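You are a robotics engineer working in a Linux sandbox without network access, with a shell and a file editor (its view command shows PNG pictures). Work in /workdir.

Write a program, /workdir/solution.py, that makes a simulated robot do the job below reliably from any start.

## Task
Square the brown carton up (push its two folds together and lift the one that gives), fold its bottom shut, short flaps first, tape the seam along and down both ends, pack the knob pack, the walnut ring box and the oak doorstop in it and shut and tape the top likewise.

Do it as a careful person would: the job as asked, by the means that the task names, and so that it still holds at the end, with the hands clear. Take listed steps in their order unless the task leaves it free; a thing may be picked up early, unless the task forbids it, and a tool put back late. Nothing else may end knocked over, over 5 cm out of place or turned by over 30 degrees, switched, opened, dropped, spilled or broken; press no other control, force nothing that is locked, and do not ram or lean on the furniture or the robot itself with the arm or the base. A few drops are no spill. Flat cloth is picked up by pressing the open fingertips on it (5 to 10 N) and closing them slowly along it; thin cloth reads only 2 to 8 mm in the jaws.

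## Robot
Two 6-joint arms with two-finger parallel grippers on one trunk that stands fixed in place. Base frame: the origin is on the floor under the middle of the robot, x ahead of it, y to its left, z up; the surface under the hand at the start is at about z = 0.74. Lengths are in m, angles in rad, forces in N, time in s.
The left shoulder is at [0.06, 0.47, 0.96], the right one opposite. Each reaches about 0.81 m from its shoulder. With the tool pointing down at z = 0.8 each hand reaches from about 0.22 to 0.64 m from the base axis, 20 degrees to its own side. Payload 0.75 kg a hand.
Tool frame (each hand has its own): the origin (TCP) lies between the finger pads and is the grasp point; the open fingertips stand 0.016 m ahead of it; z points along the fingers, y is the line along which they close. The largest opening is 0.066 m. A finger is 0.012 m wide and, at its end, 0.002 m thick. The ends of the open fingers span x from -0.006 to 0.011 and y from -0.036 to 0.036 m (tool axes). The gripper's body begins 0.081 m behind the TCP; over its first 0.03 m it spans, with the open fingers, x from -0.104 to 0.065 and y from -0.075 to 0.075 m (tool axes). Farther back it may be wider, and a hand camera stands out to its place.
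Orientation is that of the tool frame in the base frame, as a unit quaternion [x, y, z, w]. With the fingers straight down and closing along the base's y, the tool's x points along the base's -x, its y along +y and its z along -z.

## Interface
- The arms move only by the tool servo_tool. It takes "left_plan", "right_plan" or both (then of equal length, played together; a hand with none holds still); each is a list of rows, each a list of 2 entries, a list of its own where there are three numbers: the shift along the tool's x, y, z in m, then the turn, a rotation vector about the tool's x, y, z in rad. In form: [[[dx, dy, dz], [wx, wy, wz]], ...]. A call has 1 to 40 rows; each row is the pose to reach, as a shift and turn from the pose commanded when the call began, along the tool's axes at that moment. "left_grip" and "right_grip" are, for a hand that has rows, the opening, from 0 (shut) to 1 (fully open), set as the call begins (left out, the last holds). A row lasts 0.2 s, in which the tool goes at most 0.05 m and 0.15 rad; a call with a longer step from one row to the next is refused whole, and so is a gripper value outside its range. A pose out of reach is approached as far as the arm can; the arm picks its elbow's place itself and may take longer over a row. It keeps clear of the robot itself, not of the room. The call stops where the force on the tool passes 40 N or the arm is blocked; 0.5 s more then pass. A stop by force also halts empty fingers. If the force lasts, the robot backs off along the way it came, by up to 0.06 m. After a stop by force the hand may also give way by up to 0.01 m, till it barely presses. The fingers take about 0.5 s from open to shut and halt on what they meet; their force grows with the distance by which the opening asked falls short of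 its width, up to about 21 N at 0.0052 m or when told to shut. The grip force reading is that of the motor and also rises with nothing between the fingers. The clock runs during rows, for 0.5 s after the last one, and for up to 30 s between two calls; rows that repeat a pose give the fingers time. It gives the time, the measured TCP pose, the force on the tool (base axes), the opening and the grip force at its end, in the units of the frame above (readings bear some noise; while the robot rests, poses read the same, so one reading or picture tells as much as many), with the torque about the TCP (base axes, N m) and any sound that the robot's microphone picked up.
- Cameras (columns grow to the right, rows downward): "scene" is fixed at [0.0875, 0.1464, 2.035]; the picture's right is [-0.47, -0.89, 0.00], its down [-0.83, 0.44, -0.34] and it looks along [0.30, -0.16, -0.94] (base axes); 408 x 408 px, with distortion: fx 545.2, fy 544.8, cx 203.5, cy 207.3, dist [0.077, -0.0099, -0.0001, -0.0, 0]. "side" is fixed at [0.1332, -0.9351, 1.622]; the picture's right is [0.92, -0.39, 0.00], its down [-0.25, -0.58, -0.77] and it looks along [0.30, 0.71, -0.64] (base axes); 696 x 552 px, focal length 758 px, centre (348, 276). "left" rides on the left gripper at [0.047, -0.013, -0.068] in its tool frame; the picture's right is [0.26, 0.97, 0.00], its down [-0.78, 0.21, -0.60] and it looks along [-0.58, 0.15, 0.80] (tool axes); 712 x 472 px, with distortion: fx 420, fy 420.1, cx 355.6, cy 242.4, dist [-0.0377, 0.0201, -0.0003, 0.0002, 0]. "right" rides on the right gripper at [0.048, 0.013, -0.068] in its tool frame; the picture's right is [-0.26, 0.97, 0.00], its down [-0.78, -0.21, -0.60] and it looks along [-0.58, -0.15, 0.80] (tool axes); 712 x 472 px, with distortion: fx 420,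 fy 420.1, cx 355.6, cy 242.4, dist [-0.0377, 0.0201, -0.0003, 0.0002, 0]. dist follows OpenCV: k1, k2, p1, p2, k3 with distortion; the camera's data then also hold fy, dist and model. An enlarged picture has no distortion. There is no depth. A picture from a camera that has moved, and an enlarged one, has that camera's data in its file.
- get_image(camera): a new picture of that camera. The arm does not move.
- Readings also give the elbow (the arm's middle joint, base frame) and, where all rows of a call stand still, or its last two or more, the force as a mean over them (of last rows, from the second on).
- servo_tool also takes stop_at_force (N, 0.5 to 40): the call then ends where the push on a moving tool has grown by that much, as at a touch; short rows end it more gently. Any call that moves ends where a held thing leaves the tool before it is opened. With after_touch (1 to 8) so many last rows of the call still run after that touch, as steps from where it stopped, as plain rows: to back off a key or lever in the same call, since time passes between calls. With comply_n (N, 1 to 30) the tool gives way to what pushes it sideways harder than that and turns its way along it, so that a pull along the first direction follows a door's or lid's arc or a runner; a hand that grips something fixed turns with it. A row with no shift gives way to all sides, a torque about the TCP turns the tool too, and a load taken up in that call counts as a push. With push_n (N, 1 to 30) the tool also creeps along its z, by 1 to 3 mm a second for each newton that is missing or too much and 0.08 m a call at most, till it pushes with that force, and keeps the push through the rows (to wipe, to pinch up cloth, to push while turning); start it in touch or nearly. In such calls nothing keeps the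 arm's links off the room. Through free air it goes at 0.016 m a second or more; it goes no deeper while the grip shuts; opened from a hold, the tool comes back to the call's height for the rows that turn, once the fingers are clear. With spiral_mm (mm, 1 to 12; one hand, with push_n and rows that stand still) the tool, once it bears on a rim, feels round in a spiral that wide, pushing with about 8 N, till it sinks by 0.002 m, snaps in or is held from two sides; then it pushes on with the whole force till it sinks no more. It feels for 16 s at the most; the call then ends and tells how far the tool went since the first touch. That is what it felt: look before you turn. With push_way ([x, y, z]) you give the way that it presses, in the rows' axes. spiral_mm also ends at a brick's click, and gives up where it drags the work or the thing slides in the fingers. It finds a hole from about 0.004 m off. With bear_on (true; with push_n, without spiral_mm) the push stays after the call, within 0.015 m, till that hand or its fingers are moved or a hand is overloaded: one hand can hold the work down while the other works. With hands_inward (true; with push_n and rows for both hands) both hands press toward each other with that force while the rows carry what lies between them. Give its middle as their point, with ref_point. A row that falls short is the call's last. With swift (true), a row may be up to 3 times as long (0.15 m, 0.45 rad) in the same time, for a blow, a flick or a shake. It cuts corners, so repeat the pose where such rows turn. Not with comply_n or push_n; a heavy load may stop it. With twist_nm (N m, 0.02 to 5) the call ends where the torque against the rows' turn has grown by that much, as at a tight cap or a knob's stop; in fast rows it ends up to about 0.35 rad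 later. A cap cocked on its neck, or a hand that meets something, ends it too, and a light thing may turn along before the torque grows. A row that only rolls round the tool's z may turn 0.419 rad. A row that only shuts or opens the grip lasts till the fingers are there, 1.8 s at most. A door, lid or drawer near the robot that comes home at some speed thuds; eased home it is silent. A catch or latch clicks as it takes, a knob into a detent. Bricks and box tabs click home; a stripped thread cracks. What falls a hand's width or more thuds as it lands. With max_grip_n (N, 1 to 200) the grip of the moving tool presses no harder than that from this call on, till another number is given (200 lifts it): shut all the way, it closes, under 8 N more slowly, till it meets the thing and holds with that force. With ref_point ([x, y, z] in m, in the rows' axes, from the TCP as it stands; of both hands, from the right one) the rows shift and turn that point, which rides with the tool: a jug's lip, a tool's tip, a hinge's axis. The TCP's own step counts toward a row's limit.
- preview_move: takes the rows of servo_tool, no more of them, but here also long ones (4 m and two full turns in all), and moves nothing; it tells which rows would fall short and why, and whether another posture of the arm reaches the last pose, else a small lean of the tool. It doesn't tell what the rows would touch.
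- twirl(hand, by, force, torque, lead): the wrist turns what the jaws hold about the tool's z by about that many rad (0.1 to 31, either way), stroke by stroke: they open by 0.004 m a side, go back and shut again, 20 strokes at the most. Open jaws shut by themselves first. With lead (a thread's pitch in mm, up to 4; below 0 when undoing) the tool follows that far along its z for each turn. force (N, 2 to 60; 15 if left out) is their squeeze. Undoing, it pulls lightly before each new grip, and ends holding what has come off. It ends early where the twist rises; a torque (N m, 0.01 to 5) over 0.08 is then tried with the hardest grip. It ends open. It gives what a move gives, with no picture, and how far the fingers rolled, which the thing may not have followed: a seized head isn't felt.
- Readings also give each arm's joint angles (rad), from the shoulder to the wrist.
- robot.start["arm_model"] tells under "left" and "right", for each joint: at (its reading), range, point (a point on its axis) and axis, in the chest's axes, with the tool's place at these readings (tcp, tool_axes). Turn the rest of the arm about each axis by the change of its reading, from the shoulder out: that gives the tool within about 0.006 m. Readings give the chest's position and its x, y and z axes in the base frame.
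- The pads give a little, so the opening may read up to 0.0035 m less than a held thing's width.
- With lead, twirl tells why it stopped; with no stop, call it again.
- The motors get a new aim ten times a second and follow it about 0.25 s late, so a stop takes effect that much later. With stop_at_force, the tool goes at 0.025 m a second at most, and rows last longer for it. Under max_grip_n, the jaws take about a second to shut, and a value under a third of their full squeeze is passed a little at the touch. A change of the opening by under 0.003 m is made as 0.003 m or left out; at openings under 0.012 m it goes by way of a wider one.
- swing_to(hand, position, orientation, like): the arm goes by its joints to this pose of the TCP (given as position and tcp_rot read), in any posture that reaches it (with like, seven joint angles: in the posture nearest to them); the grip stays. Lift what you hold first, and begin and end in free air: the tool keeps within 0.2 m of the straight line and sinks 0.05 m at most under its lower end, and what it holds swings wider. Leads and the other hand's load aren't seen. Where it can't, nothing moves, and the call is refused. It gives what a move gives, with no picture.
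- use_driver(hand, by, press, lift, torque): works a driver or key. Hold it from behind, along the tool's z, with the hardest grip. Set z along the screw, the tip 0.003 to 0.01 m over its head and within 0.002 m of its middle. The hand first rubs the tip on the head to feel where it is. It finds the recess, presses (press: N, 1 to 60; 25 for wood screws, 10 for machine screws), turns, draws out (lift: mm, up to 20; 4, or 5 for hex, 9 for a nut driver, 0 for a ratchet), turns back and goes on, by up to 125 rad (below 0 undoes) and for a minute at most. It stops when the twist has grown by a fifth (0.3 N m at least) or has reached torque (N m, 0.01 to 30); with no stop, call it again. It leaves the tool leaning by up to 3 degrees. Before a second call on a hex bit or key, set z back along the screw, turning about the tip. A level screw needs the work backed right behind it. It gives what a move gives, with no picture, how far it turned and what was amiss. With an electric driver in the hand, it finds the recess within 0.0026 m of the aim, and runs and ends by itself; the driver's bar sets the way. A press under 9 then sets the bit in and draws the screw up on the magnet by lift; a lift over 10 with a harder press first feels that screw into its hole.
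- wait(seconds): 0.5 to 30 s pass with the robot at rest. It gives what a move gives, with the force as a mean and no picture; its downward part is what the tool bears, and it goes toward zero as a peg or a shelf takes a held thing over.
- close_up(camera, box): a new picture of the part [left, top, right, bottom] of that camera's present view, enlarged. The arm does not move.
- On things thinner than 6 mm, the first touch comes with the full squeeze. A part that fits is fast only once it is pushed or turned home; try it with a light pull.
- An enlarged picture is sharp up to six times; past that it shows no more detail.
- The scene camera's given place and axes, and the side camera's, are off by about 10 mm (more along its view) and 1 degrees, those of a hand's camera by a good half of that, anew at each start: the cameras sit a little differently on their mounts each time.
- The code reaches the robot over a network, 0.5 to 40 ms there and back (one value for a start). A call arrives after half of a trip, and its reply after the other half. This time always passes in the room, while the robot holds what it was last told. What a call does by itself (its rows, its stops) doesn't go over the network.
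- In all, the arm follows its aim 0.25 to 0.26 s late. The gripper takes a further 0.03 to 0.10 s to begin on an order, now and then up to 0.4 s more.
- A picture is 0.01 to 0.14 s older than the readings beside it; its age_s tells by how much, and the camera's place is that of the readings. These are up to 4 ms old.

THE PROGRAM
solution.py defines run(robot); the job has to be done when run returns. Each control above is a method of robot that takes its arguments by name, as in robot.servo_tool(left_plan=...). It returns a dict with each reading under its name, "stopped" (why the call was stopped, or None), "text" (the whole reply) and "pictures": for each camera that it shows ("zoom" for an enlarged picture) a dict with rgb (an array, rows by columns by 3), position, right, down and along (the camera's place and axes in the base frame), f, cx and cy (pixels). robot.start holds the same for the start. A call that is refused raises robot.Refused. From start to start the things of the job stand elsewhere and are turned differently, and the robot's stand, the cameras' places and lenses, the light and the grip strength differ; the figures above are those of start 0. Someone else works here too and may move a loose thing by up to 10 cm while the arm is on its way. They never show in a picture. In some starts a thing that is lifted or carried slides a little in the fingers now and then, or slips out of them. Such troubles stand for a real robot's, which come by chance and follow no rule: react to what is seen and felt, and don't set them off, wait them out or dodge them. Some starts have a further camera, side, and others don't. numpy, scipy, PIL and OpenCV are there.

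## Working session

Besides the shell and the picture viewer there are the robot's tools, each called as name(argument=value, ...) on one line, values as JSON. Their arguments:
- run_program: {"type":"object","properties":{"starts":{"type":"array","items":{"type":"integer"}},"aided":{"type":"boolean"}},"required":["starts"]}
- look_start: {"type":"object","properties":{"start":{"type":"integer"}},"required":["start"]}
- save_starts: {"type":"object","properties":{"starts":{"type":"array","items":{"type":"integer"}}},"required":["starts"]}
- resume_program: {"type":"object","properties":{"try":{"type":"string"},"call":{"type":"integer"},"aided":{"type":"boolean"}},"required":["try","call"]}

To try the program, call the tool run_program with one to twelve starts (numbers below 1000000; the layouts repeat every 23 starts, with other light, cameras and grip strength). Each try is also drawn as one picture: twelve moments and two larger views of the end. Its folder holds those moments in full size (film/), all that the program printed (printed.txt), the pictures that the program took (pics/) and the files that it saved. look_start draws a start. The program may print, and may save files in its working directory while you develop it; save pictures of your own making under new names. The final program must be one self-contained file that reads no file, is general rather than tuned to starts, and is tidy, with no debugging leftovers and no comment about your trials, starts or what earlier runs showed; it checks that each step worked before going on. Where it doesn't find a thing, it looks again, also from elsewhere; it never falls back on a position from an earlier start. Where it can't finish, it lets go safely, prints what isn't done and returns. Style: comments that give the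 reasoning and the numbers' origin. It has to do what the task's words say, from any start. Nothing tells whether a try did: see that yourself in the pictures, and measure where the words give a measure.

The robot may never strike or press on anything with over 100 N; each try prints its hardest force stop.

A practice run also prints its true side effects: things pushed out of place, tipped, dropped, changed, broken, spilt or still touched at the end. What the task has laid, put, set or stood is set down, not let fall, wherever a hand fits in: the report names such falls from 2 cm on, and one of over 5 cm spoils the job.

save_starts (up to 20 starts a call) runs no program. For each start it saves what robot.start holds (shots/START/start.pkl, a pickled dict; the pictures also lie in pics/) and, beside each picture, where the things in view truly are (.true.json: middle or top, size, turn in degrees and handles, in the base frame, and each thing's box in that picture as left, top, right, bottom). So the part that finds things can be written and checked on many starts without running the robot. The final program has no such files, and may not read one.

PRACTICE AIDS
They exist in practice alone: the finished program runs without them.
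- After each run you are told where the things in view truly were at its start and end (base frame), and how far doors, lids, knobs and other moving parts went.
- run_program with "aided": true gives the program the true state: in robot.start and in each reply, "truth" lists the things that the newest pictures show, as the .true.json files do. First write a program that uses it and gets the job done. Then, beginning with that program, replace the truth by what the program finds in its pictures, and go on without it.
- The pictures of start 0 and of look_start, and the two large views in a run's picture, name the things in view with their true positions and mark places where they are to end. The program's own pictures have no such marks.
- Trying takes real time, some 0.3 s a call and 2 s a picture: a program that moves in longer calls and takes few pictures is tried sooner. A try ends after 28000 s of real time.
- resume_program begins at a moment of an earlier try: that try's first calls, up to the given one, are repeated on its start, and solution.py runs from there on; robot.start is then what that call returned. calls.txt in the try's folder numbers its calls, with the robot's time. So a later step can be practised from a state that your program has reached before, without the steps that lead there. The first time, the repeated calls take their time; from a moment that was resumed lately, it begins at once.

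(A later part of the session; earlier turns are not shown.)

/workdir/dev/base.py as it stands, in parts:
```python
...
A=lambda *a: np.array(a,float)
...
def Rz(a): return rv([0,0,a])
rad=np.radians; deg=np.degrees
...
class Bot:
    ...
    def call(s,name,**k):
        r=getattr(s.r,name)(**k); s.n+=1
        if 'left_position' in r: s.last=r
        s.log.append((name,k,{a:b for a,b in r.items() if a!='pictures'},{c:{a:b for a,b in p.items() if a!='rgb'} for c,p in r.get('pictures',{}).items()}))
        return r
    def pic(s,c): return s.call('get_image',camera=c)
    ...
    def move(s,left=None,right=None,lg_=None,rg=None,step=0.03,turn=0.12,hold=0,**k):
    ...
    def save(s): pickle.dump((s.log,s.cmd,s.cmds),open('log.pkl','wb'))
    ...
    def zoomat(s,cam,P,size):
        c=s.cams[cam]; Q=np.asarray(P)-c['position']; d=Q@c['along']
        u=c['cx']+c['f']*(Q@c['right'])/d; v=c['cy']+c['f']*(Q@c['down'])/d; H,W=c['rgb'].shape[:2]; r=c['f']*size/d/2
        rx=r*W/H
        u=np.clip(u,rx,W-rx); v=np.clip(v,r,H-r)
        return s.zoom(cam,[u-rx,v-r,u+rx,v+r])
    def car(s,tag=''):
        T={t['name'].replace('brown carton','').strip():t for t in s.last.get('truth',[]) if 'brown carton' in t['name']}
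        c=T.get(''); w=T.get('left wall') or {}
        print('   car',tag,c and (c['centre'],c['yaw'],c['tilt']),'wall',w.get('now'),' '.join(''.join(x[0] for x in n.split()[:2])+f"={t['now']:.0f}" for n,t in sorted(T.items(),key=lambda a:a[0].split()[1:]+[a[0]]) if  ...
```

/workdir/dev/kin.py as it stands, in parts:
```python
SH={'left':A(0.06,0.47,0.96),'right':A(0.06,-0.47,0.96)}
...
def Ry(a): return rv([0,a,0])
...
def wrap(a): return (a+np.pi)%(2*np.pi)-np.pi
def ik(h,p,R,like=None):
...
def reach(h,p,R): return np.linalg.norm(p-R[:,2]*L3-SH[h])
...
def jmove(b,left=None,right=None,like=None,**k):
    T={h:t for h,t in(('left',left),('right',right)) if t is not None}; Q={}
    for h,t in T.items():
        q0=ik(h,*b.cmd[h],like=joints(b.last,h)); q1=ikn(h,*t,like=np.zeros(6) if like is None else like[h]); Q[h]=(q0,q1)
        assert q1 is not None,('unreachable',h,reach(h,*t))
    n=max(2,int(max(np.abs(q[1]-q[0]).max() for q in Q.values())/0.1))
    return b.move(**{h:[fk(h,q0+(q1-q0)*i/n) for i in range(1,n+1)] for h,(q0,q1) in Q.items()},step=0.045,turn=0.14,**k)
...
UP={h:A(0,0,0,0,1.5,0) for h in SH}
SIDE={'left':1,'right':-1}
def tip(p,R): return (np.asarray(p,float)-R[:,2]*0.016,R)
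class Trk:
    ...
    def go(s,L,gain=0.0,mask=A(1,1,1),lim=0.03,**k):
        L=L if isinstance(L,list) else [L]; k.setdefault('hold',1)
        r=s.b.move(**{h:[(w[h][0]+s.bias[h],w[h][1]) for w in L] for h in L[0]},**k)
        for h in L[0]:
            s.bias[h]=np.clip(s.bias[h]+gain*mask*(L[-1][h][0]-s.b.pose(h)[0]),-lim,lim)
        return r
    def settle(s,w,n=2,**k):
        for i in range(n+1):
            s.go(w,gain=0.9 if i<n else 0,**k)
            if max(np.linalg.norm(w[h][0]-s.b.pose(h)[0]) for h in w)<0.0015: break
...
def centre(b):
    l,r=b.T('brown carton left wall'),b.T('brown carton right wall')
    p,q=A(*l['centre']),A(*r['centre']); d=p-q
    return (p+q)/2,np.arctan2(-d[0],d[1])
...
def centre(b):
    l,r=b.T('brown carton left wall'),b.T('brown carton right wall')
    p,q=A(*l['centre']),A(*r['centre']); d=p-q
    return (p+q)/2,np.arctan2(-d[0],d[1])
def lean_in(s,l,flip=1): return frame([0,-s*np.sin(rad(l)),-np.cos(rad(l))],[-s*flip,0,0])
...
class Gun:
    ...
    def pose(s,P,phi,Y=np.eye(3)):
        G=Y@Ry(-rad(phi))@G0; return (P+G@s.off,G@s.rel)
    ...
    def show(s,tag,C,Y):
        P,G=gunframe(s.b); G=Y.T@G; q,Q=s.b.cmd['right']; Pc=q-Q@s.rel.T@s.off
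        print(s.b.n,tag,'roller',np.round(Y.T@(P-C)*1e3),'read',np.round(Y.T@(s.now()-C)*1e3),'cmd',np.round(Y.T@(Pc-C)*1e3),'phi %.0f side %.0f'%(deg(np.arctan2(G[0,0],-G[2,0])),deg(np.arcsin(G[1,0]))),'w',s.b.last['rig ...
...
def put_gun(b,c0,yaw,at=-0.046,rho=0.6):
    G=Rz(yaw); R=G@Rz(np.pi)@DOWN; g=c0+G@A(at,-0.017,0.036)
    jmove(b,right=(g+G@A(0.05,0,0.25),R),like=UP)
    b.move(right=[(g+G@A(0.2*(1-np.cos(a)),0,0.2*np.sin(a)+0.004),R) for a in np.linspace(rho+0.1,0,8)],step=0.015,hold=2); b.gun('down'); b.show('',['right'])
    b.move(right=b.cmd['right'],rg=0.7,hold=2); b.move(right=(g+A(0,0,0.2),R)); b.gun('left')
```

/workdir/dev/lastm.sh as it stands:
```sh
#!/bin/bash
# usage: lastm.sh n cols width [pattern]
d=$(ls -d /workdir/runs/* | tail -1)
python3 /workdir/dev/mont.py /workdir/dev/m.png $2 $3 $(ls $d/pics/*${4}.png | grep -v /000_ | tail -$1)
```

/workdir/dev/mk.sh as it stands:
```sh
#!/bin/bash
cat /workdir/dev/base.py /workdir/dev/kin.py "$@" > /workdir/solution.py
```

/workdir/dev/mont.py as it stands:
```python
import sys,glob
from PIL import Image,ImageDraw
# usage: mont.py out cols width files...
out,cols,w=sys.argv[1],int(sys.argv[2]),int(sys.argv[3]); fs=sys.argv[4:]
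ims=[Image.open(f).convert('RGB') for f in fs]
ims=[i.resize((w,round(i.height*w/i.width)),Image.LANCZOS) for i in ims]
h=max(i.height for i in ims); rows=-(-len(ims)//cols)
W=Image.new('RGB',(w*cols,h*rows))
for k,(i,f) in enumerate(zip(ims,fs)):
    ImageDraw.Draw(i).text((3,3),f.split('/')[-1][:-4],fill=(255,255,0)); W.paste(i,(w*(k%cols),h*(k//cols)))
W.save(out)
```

```bash
cd /workdir
cat >> dev/kin.py <<'E'
def sq(C,yaw,th,d,beta,h,flip=1):
    s=SIDE[h]; B=Rz(yaw)@Ry(rad(th))
    return tip(C+B@A(0,s*d,0),B@lean_in(s,90-beta,flip))
E
cat > dev/t5.py <<'E'
exec(open('/workdir/dev/base.py').read()); exec(open('/workdir/dev/kin.py').read())
for fl,sg in ((-1,1),(-1,-1),(1,1),(1,-1)):
    print('flip',fl,'sg',sg)
    Ys=(-35,-20,-10,-5,-5,-5,-5) if fl<0 else (-35,-20,-10,-5,-10,-20,-35)
    for (th,z,be),yaw in zip(((0,0.862,30),(0,0.93,20),(45,0.93,10),(90,0.93,0),(135,0.93,-10),(180,0.93,-25),(180,0.785,-40)),Ys):
        o=''
        for h in SH:
            p,R=sq(A(0.39,-0.04,z),rad(yaw),sg*th,0.06,be,h,fl if h=='right' else 1); a=ik(h,p,R); b=a.copy(); b[3]=wrap(b[3]+np.pi); b[4]=-b[4]; b[5]=wrap(b[5]+np.pi)
            o+=' %s %.2f %s %s'%(h[0],reach(h,p,R),np.round(a[3:],2),np.round(b[3:],2))
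        print(th,yaw,o)
E
python dev/t5.py; grep -h "\[" runs/043_start13/printed.txt | head -12
```

```text
flip -1 sg 1
0 -35  l 0.56 [1.07 1.42 1.24] [-2.07 -1.42 -1.9 ] r 0.30 [-0.14 -0.52  0.08] [ 3.    0.52 -3.06]
0 -20  l 0.50 [1.36 1.22 1.12] [-1.78 -1.22 -2.02] r 0.31 [-0.88 -0.72  0.52] [ 2.26  0.72 -2.62]
45 -10  l 0.47 [-1.51 -1.3  -1.46] [1.63 1.3  1.68] r 0.35 [-1.19 -1.19  1.34] [ 1.95  1.19 -1.81]
90 -5  l 0.43 [-1.18 -1.26 -0.93] [1.97 1.26 2.21] r 0.34 [-1.07 -1.31  2.01] [ 2.07  1.31 -1.13]
135 -5  l 0.40 [-1.12 -1.06 -0.16] [2.03 1.06 2.98] r 0.32 [-0.97 -1.11  2.79] [ 2.17  1.11 -0.36]
180 -5  l 0.44 [ 1.48  0.89 -2.05] [-1.66 -0.89  1.09] r 0.36 [-1.49 -0.84 -2.24] [1.65 0.84 0.9 ]
180 -5  l 0.45 [ 1.37  0.7  -2.07] [-1.77 -0.7   1.07] r 0.37 [-1.46 -0.65 -2.39] [1.68 0.65 0.75]
flip -1 sg -1
0 -35  l 0.56 [1.07 1.42 1.24] [-2.07 -1.42 -1.9 ] r 0.30 [-0.14 -0.52  0.08] [ 3.    0.52 -3.06]
0 -20  l 0.50 [1.36 1.22 1.12] [-1.78 -1.22 -2.02] r 0.31 [-0.88 -0.72  0.52] [ 2.26  0.72 -2.62]
45 -10  l 0.42 [-1.24 -1.11  3.06] [ 1.9   1.11 -0.08] r 0.31 [-0.81 -1.08 -0.44] [2.33 1.08 2.71]
90 -5  l 0.43 [-1.18 -1.26  2.21] [ 1.97  1.26 -0.93] r 0.34 [-1.07 -1.31 -1.13] [2.07 1.31 2.01]
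135 -5  l 0.45 [-1.42 -1.23  1.61] [ 1.72  1.23 -1.53] r 0.37 [-1.31 -1.24 -1.74] [1.83 1.24 1.4 ]
180 -5  l 0.44 [ 1.48  0.89 -2.05] [-1.66 -0.89  1.09] r 0.36 [-1.49 -0.84 -2.24] [1.65 0.84 0.9 ]
180 -5  l 0.45 [ 1.37  0.7  -2.07] [-1.77 -0.7   1.07] r 0.37 [-1.46 -0.65 -2.39] [1.68 0.65 0.75]
flip 1 sg 1
0 -35  l 0.56 [1.07 1.42 1.24] [-2.07 -1.42 -1.9 ] r 0.30 [-0.14 -0.52 -3.06] [3.   0.52 0.08]
0 -20  l 0.50 [1.36 1.22 1.12] [-1.78 -1.22 -2.02] r 0.31 [-0.88 -0.72 -2.62] [2.26 0.72 0.52]
45 -10  l 0.47 [-1.51 -1.3  -1.46] [1.63 1.3  1.68] r 0.35 [-1.19 -1.19 -1.81] [1.95 1.19 1.34]
90 -5  l 0.43 [-1.18 -1.26 -0.93] [1.97 1.26 2.21] r 0.34 [-1.07 -1.31 -1.13] [2.07 1.31 2.01]
135 -10  l 0.42 [-1.24 -1.11 -0.08] [1.9  1.11 3.06] r 0.31 [-0.81 -1.08 -0.44] [2.33 1.08 2.71]
180 -20  l 0.50 [ 1.26  1.19 -1.94] [-1.88 -1.19  1.2 ] r 0.31 [-1.02 -0.6   0.67] [ 2.12  0.6  -2.47]
180 -35  l 0.56 [ 0.92  1.29 -1.92] [-2.22 -1.29  1.23] r 0.32 [-0.13 -0.45  0.07] [ 3.01  0.45 -3.07]
flip 1 sg -1
0 -35  l 0.56 [1.07 1.42 1.24] [-2.07 -1.42 -1.9 ] r 0.30 [-0.14 -0.52 -3.06] [3.   0.52 0.08]
0 -20  l 0.50 [1.36 1.22 1.12] [-1.78 -1.22 -2.02] r 0.31 [-0.88 -0.72 -2.62] [2.26 0.72 0.52]
45 -10  l 0.42 [-1.24 -1.11  3.06] [ 1.9   1.11 -0.08] r 0.31 [-0.81 -1.08  2.71] [ 2.33  1.08 -0.44]
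90 -5  l 0.43 [-1.18 -1.26  2.21] [ 1.97  1.26 -0.93] r 0.34 [-1.07 -1.31  2.01] [ 2.07  1.31 -1.13]
135 -10  l 0.47 [-1.51 -1.3   1.68] [ 1.63  1.3  -1.46] r 0.35 [-1.19 -1.19  1.34] [ 1.95  1.19 -1.81]
180 -20  l 0.50 [ 1.26  1.19 -1.94] [-1.88 -1.19  1.2 ] r 0.31 [-1.02 -0.6   0.67] [ 2.12  0.6  -2.47]
180 -35  l 0.56 [ 0.92  1.29 -1.92] [-2.22 -1.29  1.23] r 0.32 [-0.13 -0.45  0.07] [ 3.01  0.45 -3.07]
   car turned ([0.338, -0.09, 0.854], -33.0, 90) wall 87.0 bb=1 fb=-1 lb=89 rb=90 bt=1 ft=0 lt=0 rt=-0
[ 0.3765 -0.0355  0.902 ] 57.21150837647598
[0.564 0.703 0.817 0.782 1.616 1.592] [ 0.892 -0.201  2.117  0.175  0.452  2.896]
   car dn ([0.342, -0.085, 0.854], -32.0, 90) wall 87.0 bb=90 fb=84 lb=90 rb=90 bt=4 ft=-1 lt=0 rt=-0
[0.742 0.763 1.073 0.836 1.248 1.48 ] [0.92  0.227 1.988 0.438 0.115 2.649]
   car held ([0.34, -0.089, 0.854], -32.0, 90) wall 87.0 bb=87 fb=90 lb=90 rb=90 bt=0 ft=2 lt=0 rt=-0
90  l p[ 0.38  -0.047  0.914] e[ 2. -5. 22.] r[-1.8  0.1  0.3] F[0.3, 1.1, 11.7] w0.0661
90  r p[ 0.329 -0.1    0.988] e[ -3.   0. -10.] r[-1.   0.4  0.5] F[0.3, -0.3, -3.4] w0.0661
   gun  [0.501, -0.455, 0.979] [0.475, -0.478, 1.068] yaw 11.0 tilt 71 [0.823, 1.135] tq [-0.06, 0.09, 0.07] w 0.0217
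   gun yaw [0.429, -0.242, 1.01] [0.426, -0.277, 1.098] yaw 56.0 tilt 71 [0.855, 1.164] tq [-0.17, 0.01, -0.05] w 0.0217
   gun -60 [0.438, -0.224, 1.009] [0.435, -0.265, 1.095] yaw 60.0 tilt 67 [0.855, 1.164] tq [-0.36, 0.11, 0.01] w 0.0217
[ 0.155 -0.257  2.016  1.014  0.871 -1.33 ]
```

```bash
cd /workdir; cat > dev/e40.py <<'E'
START=13
def run(robot):
    b=Bot(robot,('052_start13',147)); b.pic('scene'); b.pic('side')
    put_gun(b,A(0.434,-0.461,0.74),rad(10))
    C=A(0.3775,-0.033,0.86); FL={'left':1,'right':-1}
    def H(C,yaw,th,d,be): return {h:sq(C,rad(yaw),th,d,be,h,FL[h]) for h in SH}
    like={'left':UP['left'],'right':A(0,0,0,0,-1,0)}
    jmove(b,**H(C+A(0,0,0.08),-32,0,0.12,30),like=like,lg_=1,rg=1); b.pic('scene')
    T=Trk(b); T.settle(H(C,-32,0,0.085,30),1); b.show()
    T.go(H(C,-32,0,0.054,30),step=0.005); b.show(); b.car('sq')
    def path(f):
        z=np.interp(f,[0,0.2,0.8,1],[0.86,0.935,0.935,0.8]); th=np.interp(f,[0.15,0.85],[0,-180])
        return H(A(0.39,-0.04,z) if f>0.1 else C+A(0,0,z-0.86),np.interp(f,[0.1,0.3,1],[-32,-15,-15]),th,0.054,np.interp(f,[0,0.15,0.85,1],[30,20,-25,-42]))
    F=np.linspace(0,1,41)
    for k in range(5):
        T.go([path(f) for f in F[8*k+1:8*k+9]],step=0.015,turn=0.1); b.pic('side'); b.show(); b.car(k)
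    T.go(H(A(0.39,-0.04,0.782),-15,-180,0.054,-42),step=0.005); b.car(); b.show()
    T.go(H(A(0.39,-0.04,0.79),-15,-180,0.1,-42),step=0.008); b.car()
    T.go(H(A(0.39,-0.04,0.98),-15,-180,0.17,-42)); b.pic('side'); b.zoomat('scene',C,0.35); b.car(); print(centre(b))
    b.save()
E
dev/mk.sh dev/e40.py
```

```text
(no output)
```

resume_program(try="052_start13", call=147, aided=true)

```text
start 13: the program ran to its end; ended at 309 s after 28 calls; force stops 3, the hardest at 53 N; side effects: none; picture: runs/053_start13/film.png
truly, at the start (base frame, m): brown carton middle [0.39, -0.09, 0.742], turned -90.0 degrees; knob pack middle [0.55, 0.005, 0.756], turned 97.0 degrees; brown carton inside top [0.348, -0.09, 0.808], turned -90.0 degrees; walnut ring box middle [0.393, 0.183, 0.759], turned 20.0 degrees; oak doorstop middle [0.466, 0.117, 0.757], turned 88.0 degrees; brown carton front bottom flap middle [0.309, -0.09, 0.742], turned to 0.0 degrees (shut 90.0, open 0.0); brown carton left bottom flap middle [0.313, -0.06, 0.748], turned to 0.0 degrees (shut 90.0, open 0.0); brown carton back bottom flap middle [0.309, -0.22, 0.75], turned to 0.0 degrees (shut 90.0, open 0.0); brown carton left wall middle [0.39, -0.06, 0.748], turned to 2.0 degrees (shut 90.0, open 0.0); brown carton back wall middle [0.39, -0.22, 0.75], turned to 178.0 degrees (shut 90.0, open 0.0); brown carton left top flap middle [0.467, -0.06, 0.748], turned to 0.0 degrees (shut 90.0, open 0.0); brown carton front top flap middle [0.471, -0.09, 0.742], turned to 0.0 degrees (shut 90.0, open 0.0); brown carton back top flap middle [0.471, -0.22, 0.75], turned to 0.0 degrees (shut 90.0, open 0.0); red tape gun middle [0.434, -0.461, 0.769], turned 10.0 degrees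; carton leaflet middle [0.719, -0.155, 0.873], turned -90.0 degrees
truly, at the end (base frame, m): brown carton middle [0.42, -0.101, 0.854], turned -33.0 degrees; knob pack middle [0.598, 0.012, 0.756], turned 90.0 degrees; brown carton inside top [0.457, -0.045, 0.896], turned -33.0 degrees; walnut ring box middle [0.393, 0.183, 0.759], turned 20.0 degrees; oak doorstop middle [0.466, 0.117, 0.757], turned 88.0 degrees; brown carton left bottom flap middle [0.405, -0.013, 0.898], turned to 89.9 degrees (shut 90.0, open 0.0); brown carton back bottom flap middle [0.481, -0.02, 0.902], turned to 90.3 degrees (shut 90.0, open 0.0); brown carton left wall middle [0.379, 0.007, 0.854], turned to 87.0 degrees (shut 90.0, open 0.0); brown carton back wall middle [0.499, 0.007, 0.854], turned to 93.0 degrees (shut 90.0, open 0.0); brown carton front bottom flap middle [0.438, -0.073, 0.902], turned to 90.2 degrees (shut 90.0, open 0.0); brown carton right bottom flap middle [0.513, -0.08, 0.898], turned to 89.9 degrees (shut 90.0, open 0.0); brown carton left top flap middle [0.378, 0.007, 0.776], turned to -1.5 degrees (shut 90.0, open 0.0); brown carton back top flap middle [0.496, 0.003, 0.773], turned to 8.4 degrees (shut 90.0, open 0.0); brown carton front top flap middle [0.417, -0.104, 0.773], turned to -8.1 degrees (shut 90.0, open 0.0); brown carton right wall middle [0.54, -0.1, 0.854], turned to 87.0 degrees (shut 90.0, open 0.0); brown carton right top flap middle [0.539, -0.1, 0.776], turned to 1.5 degrees (shut 90.0, open 0.0)
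truly, parts that move: brown carton front bottom flap turns from 90 (shut) to 0 (open) degrees: 0 at the start, 0 to 90.3 on the way, 90.2 at the end; brown carton left bottom flap turns from 90 (shut) to 0 (open) degrees: 0 at the start, 0 to 90 on the way, 89.9 at the end; brown carton back bottom flap turns from 90 (shut) to 0 (open) degrees: 0 at the start, 0 to 90.4 on the way, 90.3 at the end; brown carton left wall turns from 90 (shut) to 0 (open) degrees: 2 at the start, 2 to 87 on the way, 87 at the end; brown carton back wall turns from 90 (shut) to 0 (open) degrees: 178 at the start, 93 to 178 on the way, 93 at the end; brown carton left top flap turns from 90 (shut) to 0 (open) degrees: 0 at the start, -1.5 to 0 on the way, -1.5 at the end; brown carton front top flap turns from 90 (shut) to 0 (open) degrees: 0 at the start, -14.9 to 1.7 on the way, -8.1 at the end; brown carton back top flap turns from 90 (shut) to 0 (open) degrees: 0 at the start, 0 to 15.8 on the way, 8.4 at the end
 r[-1.5  0.8 -0.1] F[-7.4, -11.5, 1.7] w0.0657
   car sq ([0.343, -0.081, 0.854], -33.0, 88) wall 87.0 bb=90 fb=90 lb=90 rb=90 bt=0 ft=0 lt=0
162  l p[0.414 0.023 0.926] e[ 0. -1. -8.] r[ 0.4  0.9 -0.4] F[6.1, -3.3, -2.3] w0.0657
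162  r p[ 0.358 -0.1    0.933] e[-3.  1. -6.] r[-0.5  0.7  0.2] F[-0.6, 1.4, -3.5] w0.0657
   car 0 ([0.346, -0.081, 0.854], -28.0, 90) wall 87.0 bb=90 fb=90 lb=90 rb=90 bt=0 ft=1 lt=0
164  l p[0.406 0.029 0.946] e[ 3.  1. 16.] r[-1.4  0.4  0.2] F[-5.4, 8.2, 11.1] w0.0646
164  r p[ 0.368 -0.104  0.94 ] e[-2.  1.  6.] r[0.8 0.1 0. ] F[-5.3, -5.3, 6.0] w0.0654
   car 1 ([0.361, -0.092, 0.854], -28.0, 90) wall 87.0 bb=90 fb=90 lb=90 rb=90 bt=1 ft=0 lt=0
166  l p[0.408 0.028 0.948] e[ 1.  0. 17.] r[-1.7  0.2 -0.3] F[-7.2, 7.8, 11.8] w0.0638
166  r p[ 0.371 -0.104  0.938] e[-3.  2.  2.] r[0.8 0.7 0.5] F[-4.3, -4.0, 4.1] w0.065
   car 2 ([0.391, -0.101, 0.854], -31.0, 90) wall 87.0 bb=90 fb=90 lb=90 rb=90 bt=2 ft=-1 lt=0
168  l p[0.409 0.027 0.928] e[ 3.  1. -8.] r[0.1 1.2 0.1] F[6.6, -4.0, -1.5] w0.0657
168  r p[ 0.376 -0.104  0.937] e[ 3. -0. -3.] r[ 0.2  0.6 -0.4] F[3.8, 2.7, -1.9] w0.0657
   car 3 ([0.41, -0.106, 0.854], -34.0, 90) wall 87.0 bb=90 fb=90 lb=90 rb=90 bt=2 ft=-0 lt=0
  STOP stopped in row 12 (left hand): the force on the tool passed its limit at 53 N (the readings are from after the stop); the commanded pose is now the measured one
170  l p[0.416 0.016 0.915] e[0. 0. 0.] r[0. 0. 0.] F[-9.0, 12.8, 26.5] w0.0661
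170  r p[ 0.384 -0.088  0.913] e[0. 0. 0.] r[0. 0. 0.] F[0.3, -1.2, 1.8] w0.0657
   car 4 ([0.412, -0.104, 0.854], -34.0, 90) wall 87.0 bb=90 fb=90 lb=90 rb=90 bt=4 ft=-3 lt=0
  STOP stopped in row 17 (left hand): the force on the tool passed its limit at 40 N (the readings are from after the stop); the commanded pose is now the measured one
   car  ([0.423, -0.094, 0.852], -34.0, 90) wall 87.0 bb=90 fb=90 lb=90 rb=90 bt=16 ft=-15 lt=-2
171  l p[ 0.404 -0.002  0.914] e[0. 0. 0.] r[0. 0. 0.] F[-0.6, -2.5, 2.6] w0.0657
171  r p[ 0.395 -0.081  0.909] e[0. 0. 0.] r[0. 0. 0.] F[-0.2, -0.4, 4.4] w0.0657
  STOP stopped in row 14 (left hand): the force on the tool passed its limit at 45 N (the readings are from after the stop); the commanded pose is now the measured one
   car  ([0.42, -0.1, 0.853], -33.0, 90) wall 87.0 bb=90 fb=90 lb=90 rb=90 bt=9 ft=-8 lt=-2
   car  ([0.42, -0.101, 0.854], -33.0, 90) wall 87.0 bb=90 fb=90 lb=90 rb=90 bt=8 ft=-8 lt=-2
(array([ 0.4595, -0.0465,  0.854 ]), np.float64(0.9842284424924655))
```

```bash
cd /workdir; head -12 runs/053_start13/printed.txt; dev/lastm.sh 8 4 400
```

```text
   gun down [0.44, -0.455, 0.774] [0.35, -0.486, 0.776] yaw 9.0 tilt 2 [0.74, 0.808] tq [-0.12, -0.25, 0.02] w 0.0217
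152  r p[ 0.395 -0.479  0.781] e[3. 7. 1.] r[ 1.  -0.6  0.2] F[1.7, 0.1, 0.4] w0.0217
   gun left [0.438, -0.458, 0.769] [0.349, -0.491, 0.769] yaw 10.0 tilt 0 [0.74, 0.798] tq [0.07, -0.03, 0.03] w 0.0467
159  l p[0.431 0.052 0.868] e[4. 0. 6.] r[-0.1 -0.5  0.3] F[2.0, -0.8, 1.8] w0.0657
159  r p[ 0.325 -0.117  0.868] e[ 1. -3.  1.] r[-0.   0.4 -0.6] F[-1.7, -2.6, 1.7] w0.0657
160  l p[0.433 0.042 0.865] e[23. 18.  2.] r[-0.  -1.4  2. ] F[5.5, 7.6, 1.8] w0.0657
160  r p[ 0.337 -0.096  0.86 ] e[-4. -8. -7.] r[-1.5  0.8 -0.1] F[-7.4, -11.5, 1.7] w0.0657
   car sq ([0.343, -0.081, 0.854], -33.0, 88) wall 87.0 bb=90 fb=90 lb=90 rb=90 bt=0 ft=0 lt=0
162  l p[0.414 0.023 0.926] e[ 0. -1. -8.] r[ 0.4  0.9 -0.4] F[6.1, -3.3, -2.3] w0.0657
162  r p[ 0.358 -0.1    0.933] e[-3.  1. -6.] r[-0.5  0.7  0.2] F[-0.6, 1.4, -3.5] w0.0657
   car 0 ([0.346, -0.081, 0.854], -28.0, 90) wall 87.0 bb=90 fb=90 lb=90 rb=90 bt=0 ft=1 lt=0
164  l p[0.406 0.029 0.946] e[ 3.  1. 16.] r[-1.4  0.4  0.2] F[-5.4, 8.2, 11.1] w0.0646
```

View /workdir/dev/m.png

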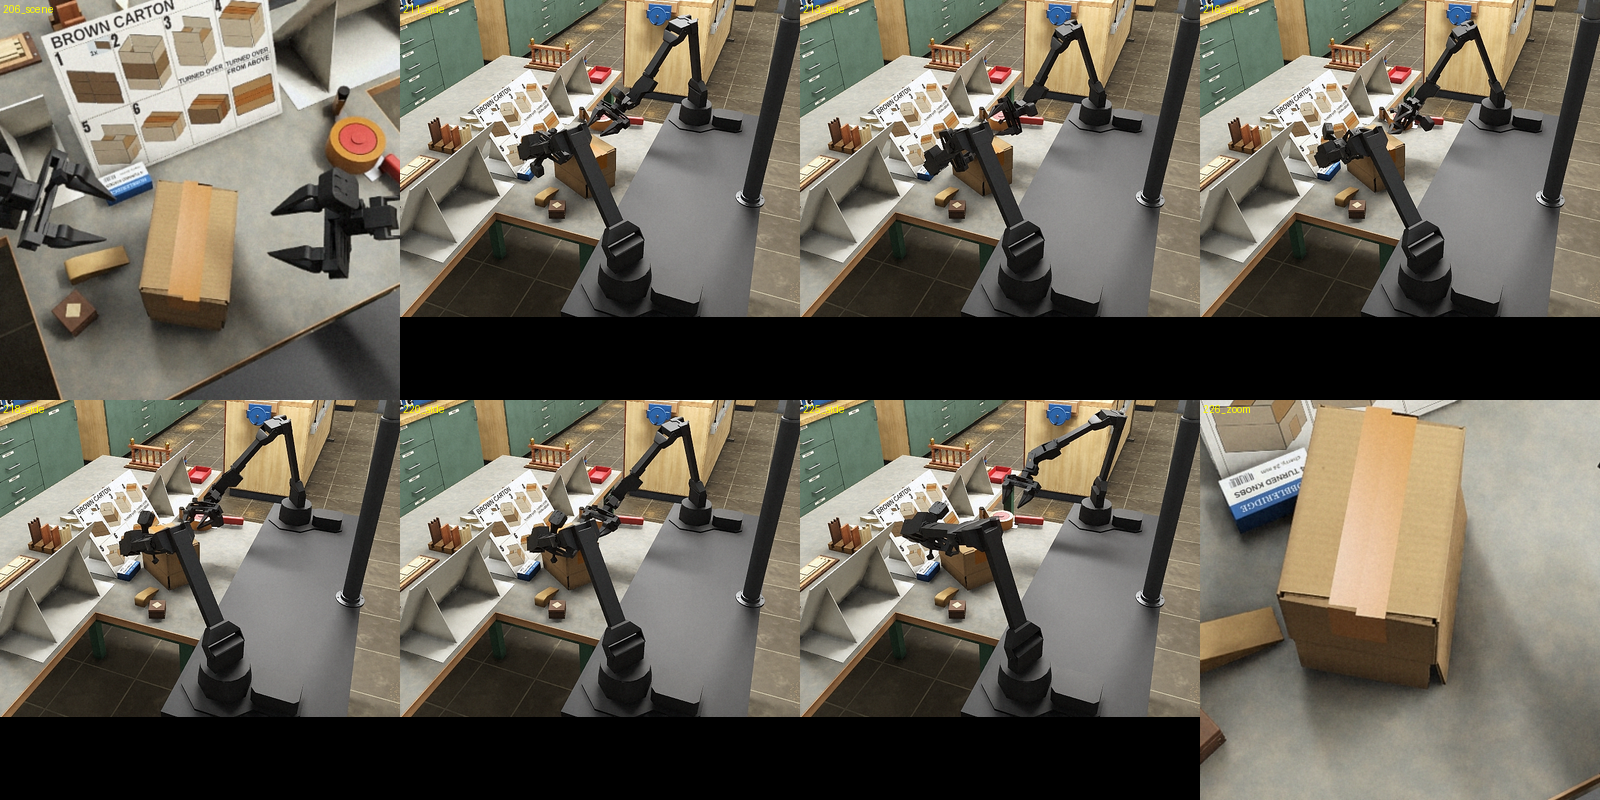

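```bash
cd /workdir; cat > dev/e41.py <<'E'
START=13
def run(robot):
    b=Bot(robot,('053_start13',160)); b.zoomat('scene',A(0.38,-0.03,0.86),0.3); b.zoomat('side',A(0.38,-0.03,0.86),0.3)
    for k in range(6):
        b.move(**{h:(b.cmd[h][0]+A(0,0,0.01),None) for h in SH},step=0.005,hold=1); b.show(); b.car(k)
    b.zoomat('scene',A(0.38,-0.03,0.86),0.3); b.zoomat('side',A(0.38,-0.03,0.86),0.3)
    b.save()
E
dev/mk.sh dev/e41.py
```

```text
(no output)
```

resume_program(try="053_start13", call=160, aided=true)

```text
start 13: the program ran to its end; ended at 289 s after 10 calls; force stops 0; side effects: parcel is still touched; parcel back is still touched; picture: runs/054_start13/film.png
truly, at the start (base frame, m): brown carton middle [0.39, -0.09, 0.742], turned -90.0 degrees; knob pack middle [0.55, 0.005, 0.756], turned 97.0 degrees; brown carton inside top [0.348, -0.09, 0.808], turned -90.0 degrees; walnut ring box middle [0.393, 0.183, 0.759], turned 20.0 degrees; oak doorstop middle [0.466, 0.117, 0.757], turned 88.0 degrees; brown carton front bottom flap middle [0.309, -0.09, 0.742], turned to 0.0 degrees (shut 90.0, open 0.0); brown carton left bottom flap middle [0.313, -0.06, 0.748], turned to 0.0 degrees (shut 90.0, open 0.0); brown carton back bottom flap middle [0.309, -0.22, 0.75], turned to 0.0 degrees (shut 90.0, open 0.0); brown carton left wall middle [0.39, -0.06, 0.748], turned to 2.0 degrees (shut 90.0, open 0.0); brown carton back wall middle [0.39, -0.22, 0.75], turned to 178.0 degrees (shut 90.0, open 0.0); brown carton left top flap middle [0.467, -0.06, 0.748], turned to 0.0 degrees (shut 90.0, open 0.0); brown carton front top flap middle [0.471, -0.09, 0.742], turned to 0.0 degrees (shut 90.0, open 0.0); brown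 carton back top flap middle [0.471, -0.22, 0.75], turned to 0.0 degrees (shut 90.0, open 0.0); red tape gun middle [0.434, -0.461, 0.769], turned 10.0 degrees; carton leaflet middle [0.719, -0.155, 0.873], turned -90.0 degrees
truly, at the end (base frame, m): brown carton middle [0.344, -0.08, 0.855], turned -32.0 degrees; knob pack middle [0.598, 0.008, 0.756], turned 90.0 degrees; brown carton inside top [0.379, -0.025, 0.899], turned -32.0 degrees; walnut ring box middle [0.393, 0.183, 0.759], turned 20.0 degrees; oak doorstop middle [0.466, 0.117, 0.757], turned 88.0 degrees; brown carton front bottom flap middle [0.361, -0.053, 0.904], turned to 90.2 degrees (shut 90.0, open 0.0); brown carton back wall middle [0.42, 0.029, 0.859], turned to 93.0 degrees (shut 90.0, open 0.0); brown carton back bottom flap middle [0.402, 0.0, 0.906], turned to 90.3 degrees (shut 90.0, open 0.0); brown carton left bottom flap middle [0.327, 0.006, 0.901], turned to 89.9 degrees (shut 90.0, open 0.0); brown carton right bottom flap middle [0.436, -0.06, 0.901], turned to 89.9 degrees (shut 90.0, open 0.0); brown carton back top flap middle [0.422, 0.031, 0.778], turned to 0.2 degrees (shut 90.0, open 0.0); brown carton right wall middle [0.464, -0.077, 0.857], turned to 87.0 degrees (shut 90.0, open 0.0); brown carton front top flap middle [0.345, -0.078, 0.774], turned to 0.4 degrees (shut 90.0, open 0.0); brown carton left wall middle [0.3, 0.026, 0.857], turned to 87.0 degrees (shut 90.0, open 0.0); brown carton left top flap middle [0.302, 0.028, 0.78], turned to 0.0 degrees (shut 90.0, open 0.0); carton leaflet middle [0.719, -0.155, 0.873], turned -90.0 degrees
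truly, parts that move: brown carton front bottom flap turns from 90 (shut) to 0 (open) degrees: 0 at the start, 0 to 90.3 on the way, 90.2 at the end; brown carton left bottom flap turns from 90 (shut) to 0 (open) degrees: 0 at the start, 0 to 90 on the way, 89.9 at the end; brown carton back bottom flap turns from 90 (shut) to 0 (open) degrees: 0 at the start, 0 to 90.4 on the way, 90.3 at the end; brown carton left wall turns from 90 (shut) to 0 (open) degrees: 2 at the start, 2 to 87 on the way, 87 at the end; brown carton back wall turns from 90 (shut) to 0 (open) degrees: 178 at the start, 93 to 178 on the way, 93 at the end; brown carton left top flap turns from 90 (shut) to 0 (open) degrees: 0 at the start, 0 to 0 on the way, 0 at the end; brown carton front top flap turns from 90 (shut) to 0 (open) degrees: 0 at the start, 0 to 1.6 on the way, 0.4 at the end; brown carton back top flap turns from 90 (shut) to 0 (open) degrees: 0 at the start, 0 to 0.2 on the way, 0.2 at the end
163  l p[0.432 0.043 0.866] e[22. 18. -7.] r[ 0.4 -0.4  2.4] F[8.6, 4.5, -0.7] w0.0657
163  r p[ 0.337 -0.097  0.862] e[ -4.  -8. -15.] r[-2.3  1.2 -0.1] F[-5.3, -7.4, -5.2] w0.0657
   car 0 ([0.342, -0.082, 0.854], -33.0, 88) wall 87.0 bb=90 fb=90 lb=90 bt=0 ft=0 lt=0
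164  l p[0.431 0.044 0.87 ] e[ 21.  19. -13.] r[0.8 0.3 2.5] F[6.1, 6.4, -2.4] w0.0657
164  r p[ 0.337 -0.097  0.87 ] e[ -4.  -9. -17.] r[-2.6  1.2 -0.2] F[-5.9, -7.7, -4.8] w0.0657
   car 1 ([0.342, -0.082, 0.854], -33.0, 88) wall 87.0 bb=90 fb=90 lb=90 bt=0 ft=0 lt=0
165  l p[0.431 0.044 0.88 ] e[ 21.  19. -13.] r[0.9 0.2 2.5] F[8.1, 5.5, -2.3] w0.0657
165  r p[ 0.337 -0.097  0.881] e[ -4.  -8. -16.] r[-2.6  1.2 -0.2] F[-6.5, -8.5, -4.6] w0.0657
   car 2 ([0.343, -0.081, 0.854], -33.0, 89) wall 87.0 bb=90 fb=90 lb=90 bt=0 ft=0 lt=0
166  l p[0.43  0.045 0.888] e[ 20.  20. -15.] r[1.  0.4 2.5] F[5.3, 6.3, -2.9] w0.0657
166  r p[ 0.337 -0.097  0.892] e[ -4.  -8. -16.] r[-2.4  1.1 -0.1] F[-4.9, -8.9, -5.2] w0.0657
   car 3 ([0.343, -0.081, 0.854], -32.0, 89) wall 87.0 bb=90 fb=90 lb=90 bt=0 ft=0 lt=0
167  l p[0.43  0.045 0.898] e[ 20.  20. -15.] r[1.  0.6 2.5] F[4.3, 6.8, -2.2] w0.0657
167  r p[ 0.337 -0.096  0.902] e[ -4.  -8. -15.] r[-2.3  1.2 -0. ] F[-4.8, -8.2, -4.2] w0.0657
   car 4 ([0.343, -0.081, 0.854], -32.0, 89) wall 87.0 bb=90 fb=90 lb=90 bt=0 ft=0 lt=0
168  l p[0.43  0.045 0.907] e[ 20.  20. -16.] r[1.1 0.7 2.5] F[3.4, 6.4, -2.7] w0.0657
168  r p[ 0.338 -0.096  0.912] e[ -3.  -8. -15.] r[-2.4  1.1 -0.1] F[-4.7, -8.0, -4.5] w0.0657
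   car 5 ([0.344, -0.08, 0.855], -32.0, 88) wall 87.0 bb=90 fb=90 lb=90 bt=0 ft=0 lt=0
```

```bash
cd /workdir; dev/lastm.sh 4 4 400
```

```text
(no output)
```

View /workdir/dev/m.png

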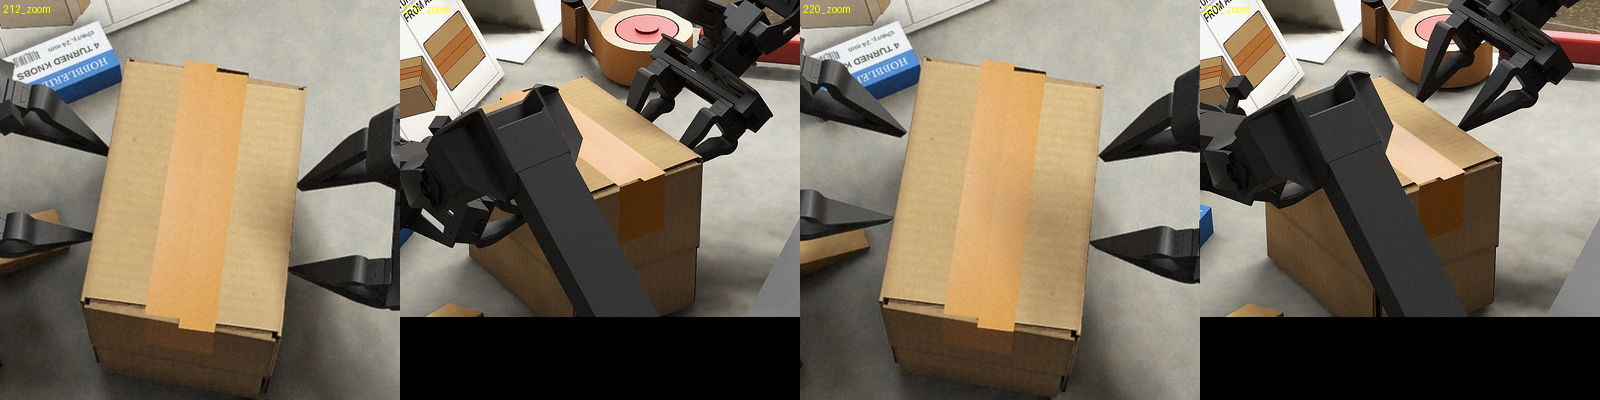

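```bash
cd /workdir; cat > dev/e41.py <<'E'
START=13
def run(robot):
    b=Bot(robot,('053_start13',160)); b.pic('scene'); Y=Rz(rad(-32))
    def sh(d,z,step=0.005): b.move(**{h:(b.cmd[h][0]+Y@A(0,-SIDE[h]*d*(1.5 if h=='left' else 0.5),z),None) for h in SH},step=step); b.show(); b.car()
    sh(0.014,0); sh(0,0.035,0.02); b.call('wait',seconds=2); b.car(); b.call('wait',seconds=4); b.car()
    print([ (k,v) for k,v in b.T('brown carton').items()])
    b.save()
E
dev/mk.sh dev/e41.py
```

```text
(no output)
```

resume_program(try="053_start13", call=160, aided=true)

```text
start 13: the program ran to its end; ended at 291 s after 5 calls; force stops 0; side effects: parcel is still touched; parcel back is still touched; picture: runs/055_start13/film.png
truly, at the start (base frame, m): brown carton middle [0.39, -0.09, 0.742], turned -90.0 degrees; knob pack middle [0.55, 0.005, 0.756], turned 97.0 degrees; brown carton inside top [0.348, -0.09, 0.808], turned -90.0 degrees; walnut ring box middle [0.393, 0.183, 0.759], turned 20.0 degrees; oak doorstop middle [0.466, 0.117, 0.757], turned 88.0 degrees; brown carton front bottom flap middle [0.309, -0.09, 0.742], turned to 0.0 degrees (shut 90.0, open 0.0); brown carton left bottom flap middle [0.313, -0.06, 0.748], turned to 0.0 degrees (shut 90.0, open 0.0); brown carton back bottom flap middle [0.309, -0.22, 0.75], turned to 0.0 degrees (shut 90.0, open 0.0); brown carton left wall middle [0.39, -0.06, 0.748], turned to 2.0 degrees (shut 90.0, open 0.0); brown carton back wall middle [0.39, -0.22, 0.75], turned to 178.0 degrees (shut 90.0, open 0.0); brown carton left top flap middle [0.467, -0.06, 0.748], turned to 0.0 degrees (shut 90.0, open 0.0); brown carton front top flap middle [0.471, -0.09, 0.742], turned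 to 0.0 degrees (shut 90.0, open 0.0); brown carton back top flap middle [0.471, -0.22, 0.75], turned to 0.0 degrees (shut 90.0, open 0.0); red tape gun middle [0.434, -0.461, 0.769], turned 10.0 degrees; carton leaflet middle [0.719, -0.155, 0.873], turned -90.0 degrees
truly, at the end (base frame, m): brown carton middle [0.344, -0.079, 0.854], turned -33.0 degrees; knob pack middle [0.598, 0.008, 0.756], turned 90.0 degrees; brown carton inside top [0.379, -0.025, 0.901], turned -33.0 degrees; walnut ring box middle [0.393, 0.183, 0.759], turned 20.0 degrees; oak doorstop middle [0.466, 0.117, 0.757], turned 88.0 degrees; brown carton back wall middle [0.421, 0.03, 0.864], turned to 93.0 degrees (shut 90.0, open 0.0); brown carton front bottom flap middle [0.36, -0.054, 0.904], turned to 90.2 degrees (shut 90.0, open 0.0); brown carton back bottom flap middle [0.402, -0.001, 0.909], turned to 90.3 degrees (shut 90.0, open 0.0); brown carton right bottom flap middle [0.436, -0.06, 0.903], turned to 89.9 degrees (shut 90.0, open 0.0); brown carton back top flap middle [0.425, 0.035, 0.782], turned to 0.2 degrees (shut 90.0, open 0.0); brown carton left bottom flap middle [0.327, 0.006, 0.903], turned to 90.0 degrees (shut 90.0, open 0.0); brown carton front top flap middle [0.348, -0.073, 0.773], turned to 0.3 degrees (shut 90.0, open 0.0); brown carton right wall middle [0.465, -0.076, 0.859], turned to 87.0 degrees (shut 90.0, open 0.0); brown carton left wall middle [0.301, 0.028, 0.859], turned to 87.0 degrees (shut 90.0, open 0.0); brown carton right top flap middle [0.468, -0.072, 0.781], turned to -0.0 degrees (shut 90.0, open 0.0); brown carton left top flap middle [0.304, 0.033, 0.781], turned to 0.0 degrees (shut 90.0, open 0.0)
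truly, parts that move: brown carton front bottom flap turns from 90 (shut) to 0 (open) degrees: 0 at the start, 0 to 90.3 on the way, 90.2 at the end; brown carton left bottom flap turns from 90 (shut) to 0 (open) degrees: 0 at the start, 0 to 90 on the way, 90 at the end; brown carton back bottom flap turns from 90 (shut) to 0 (open) degrees: 0 at the start, 0 to 90.3 on the way, 90.3 at the end; brown carton left wall turns from 90 (shut) to 0 (open) degrees: 2 at the start, 2 to 87 on the way, 87 at the end; brown carton back wall turns from 90 (shut) to 0 (open) degrees: 178 at the start, 93 to 178 on the way, 93 at the end; brown carton left top flap turns from 90 (shut) to 0 (open) degrees: 0 at the start, 0 to 0 on the way, 0 at the end; brown carton front top flap turns from 90 (shut) to 0 (open) degrees: 0 at the start, 0 to 0.4 on the way, 0.3 at the end; brown carton back top flap turns from 90 (shut) to 0 (open) degrees: 0 at the start, 0 to 0.2 on the way, 0.2 at the end
162  l p[0.439 0.041 0.863] e[39. 34.  0.] r[ 0.6 -1.6  4. ] F[4.1, 15.9, 3.5] w0.0657
162  r p[ 0.339 -0.095  0.853] e[ -6. -13. -14.] r[-2.9  1.5 -0.2] F[-11.6, -18.1, -0.2] w0.0657
   car  ([0.343, -0.081, 0.854], -33.0, 85) wall 87.0 bb=90 fb=90 lb=90 rb=90 bt=0 ft=0 lt=0 rt=-0
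163  l p[0.438 0.041 0.884] e[ 39.  34. -14.] r[ 1.2 -0.   4.5] F[7.7, 12.0, -1.0] w0.0657
163  r p[ 0.338 -0.096  0.876] e[ -7. -14. -27.] r[-3.9  1.9 -0.1] F[-9.9, -14.3, -5.1] w0.0657
   car  ([0.343, -0.08, 0.854], -33.0, 85) wall 87.0 bb=90 fb=90 lb=90 rb=90 bt=0 ft=0 lt=0 rt=-0
   car  ([0.344, -0.079, 0.854], -33.0, 85) wall 87.0 bb=90 fb=90 lb=90 rb=90 bt=0 ft=0 lt=0 rt=-0
   car  ([0.344, -0.079, 0.854], -33.0, 86) wall 87.0 bb=90 fb=90 lb=90 rb=90 bt=0 ft=0 lt=0 rt=-0
[('name', 'brown carton'), ('centre', [0.344, -0.079, 0.854]), ('size', [0.19, 0.096, 0.004]), ('yaw', -33.0), ('tilt', 86), ('foot_top_z', [0.806, 0.902])]
```

```bash
cd /workdir
cat > dev/e42.py <<'E'
START=13
def run(robot):
    b=Bot(robot,('053_start13',159)); b.pic('scene'); FL={'left':1,'right':-1}
    def H(C,yaw,z,d,be): return {h:sq(A(C[0],C[1],z),yaw,0,d,be,h,FL[h]) for h in SH}
    for name,z,be,g in (('shut wall 30',0.86,30,0),('open wall 0',0.865,0,1),('open wall 55',0.86,55,1),('open flap 45',0.79,45,1),('shut flap 45',0.79,45,0)):
        C,yaw=centre(b); yaw-=np.pi/2
        T=Trk(b); T.go(H(C,yaw,z,0.095,be),lg_=g,rg=g); T.settle(H(C,yaw,z,0.085,be),1)
        T.go(H(C,yaw,z,0.054,be),step=0.008); b.car(name)
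        T.go(H(C,yaw,z+0.045,0.054,be),step=0.012); b.car('up %.3f %.3f'%(b.pose('left')[0][2],b.pose('right')[0][2]))
        T.go(H(C,yaw,z-0.005,0.054,be),step=0.012); T.go(H(C,yaw,z,0.095,be))
    b.save()
E
dev/mk.sh dev/e42.py; grep -l "drag" dev/e*.py; cat dev/e19.py | head -30
```

```text
dev/e18.py
START=13
def run(robot):
    b=Bot(robot,('025_start13',44))
    b.pic('side')
    C=A(0.385,-0.09,0.84); a=rad(20)
    def hands(C,half):
        out={}
        for h,s in(('left',1),('right',-1)):
            d=A(0,0,-1); z=A(0,-s,0)*np.cos(a)+d*np.sin(a)
            x=unit(d-z*(d@z)); R=np.column_stack([x,np.cross(z,x),z])
            out[h]=(C+A(0,s*half,0)-z*0.016,R)
        return out
    b.goto(**hands(C,0.125),it=2,lg_=0,rg=0); b.show('pre'); b.car()
    def both(dy,dz,**k): b.move(left=(b.cmd['left'][0]+A(0,-dy,dz),None),right=(b.cmd['right'][0]+A(0,dy,dz),None),**k); b.car(np.round([b.pose('left')[0][1:],b.pose('right')[0][1:]],3).ravel())
    both(0.02,0,step=0.008)
    for i in range(5): both(0.004,0,step=0.008)
    b.show('sq')
    both(0,0.04,step=0.01)
    b.call('wait',seconds=3); b.car(); b.show('up')
    b.save()
```

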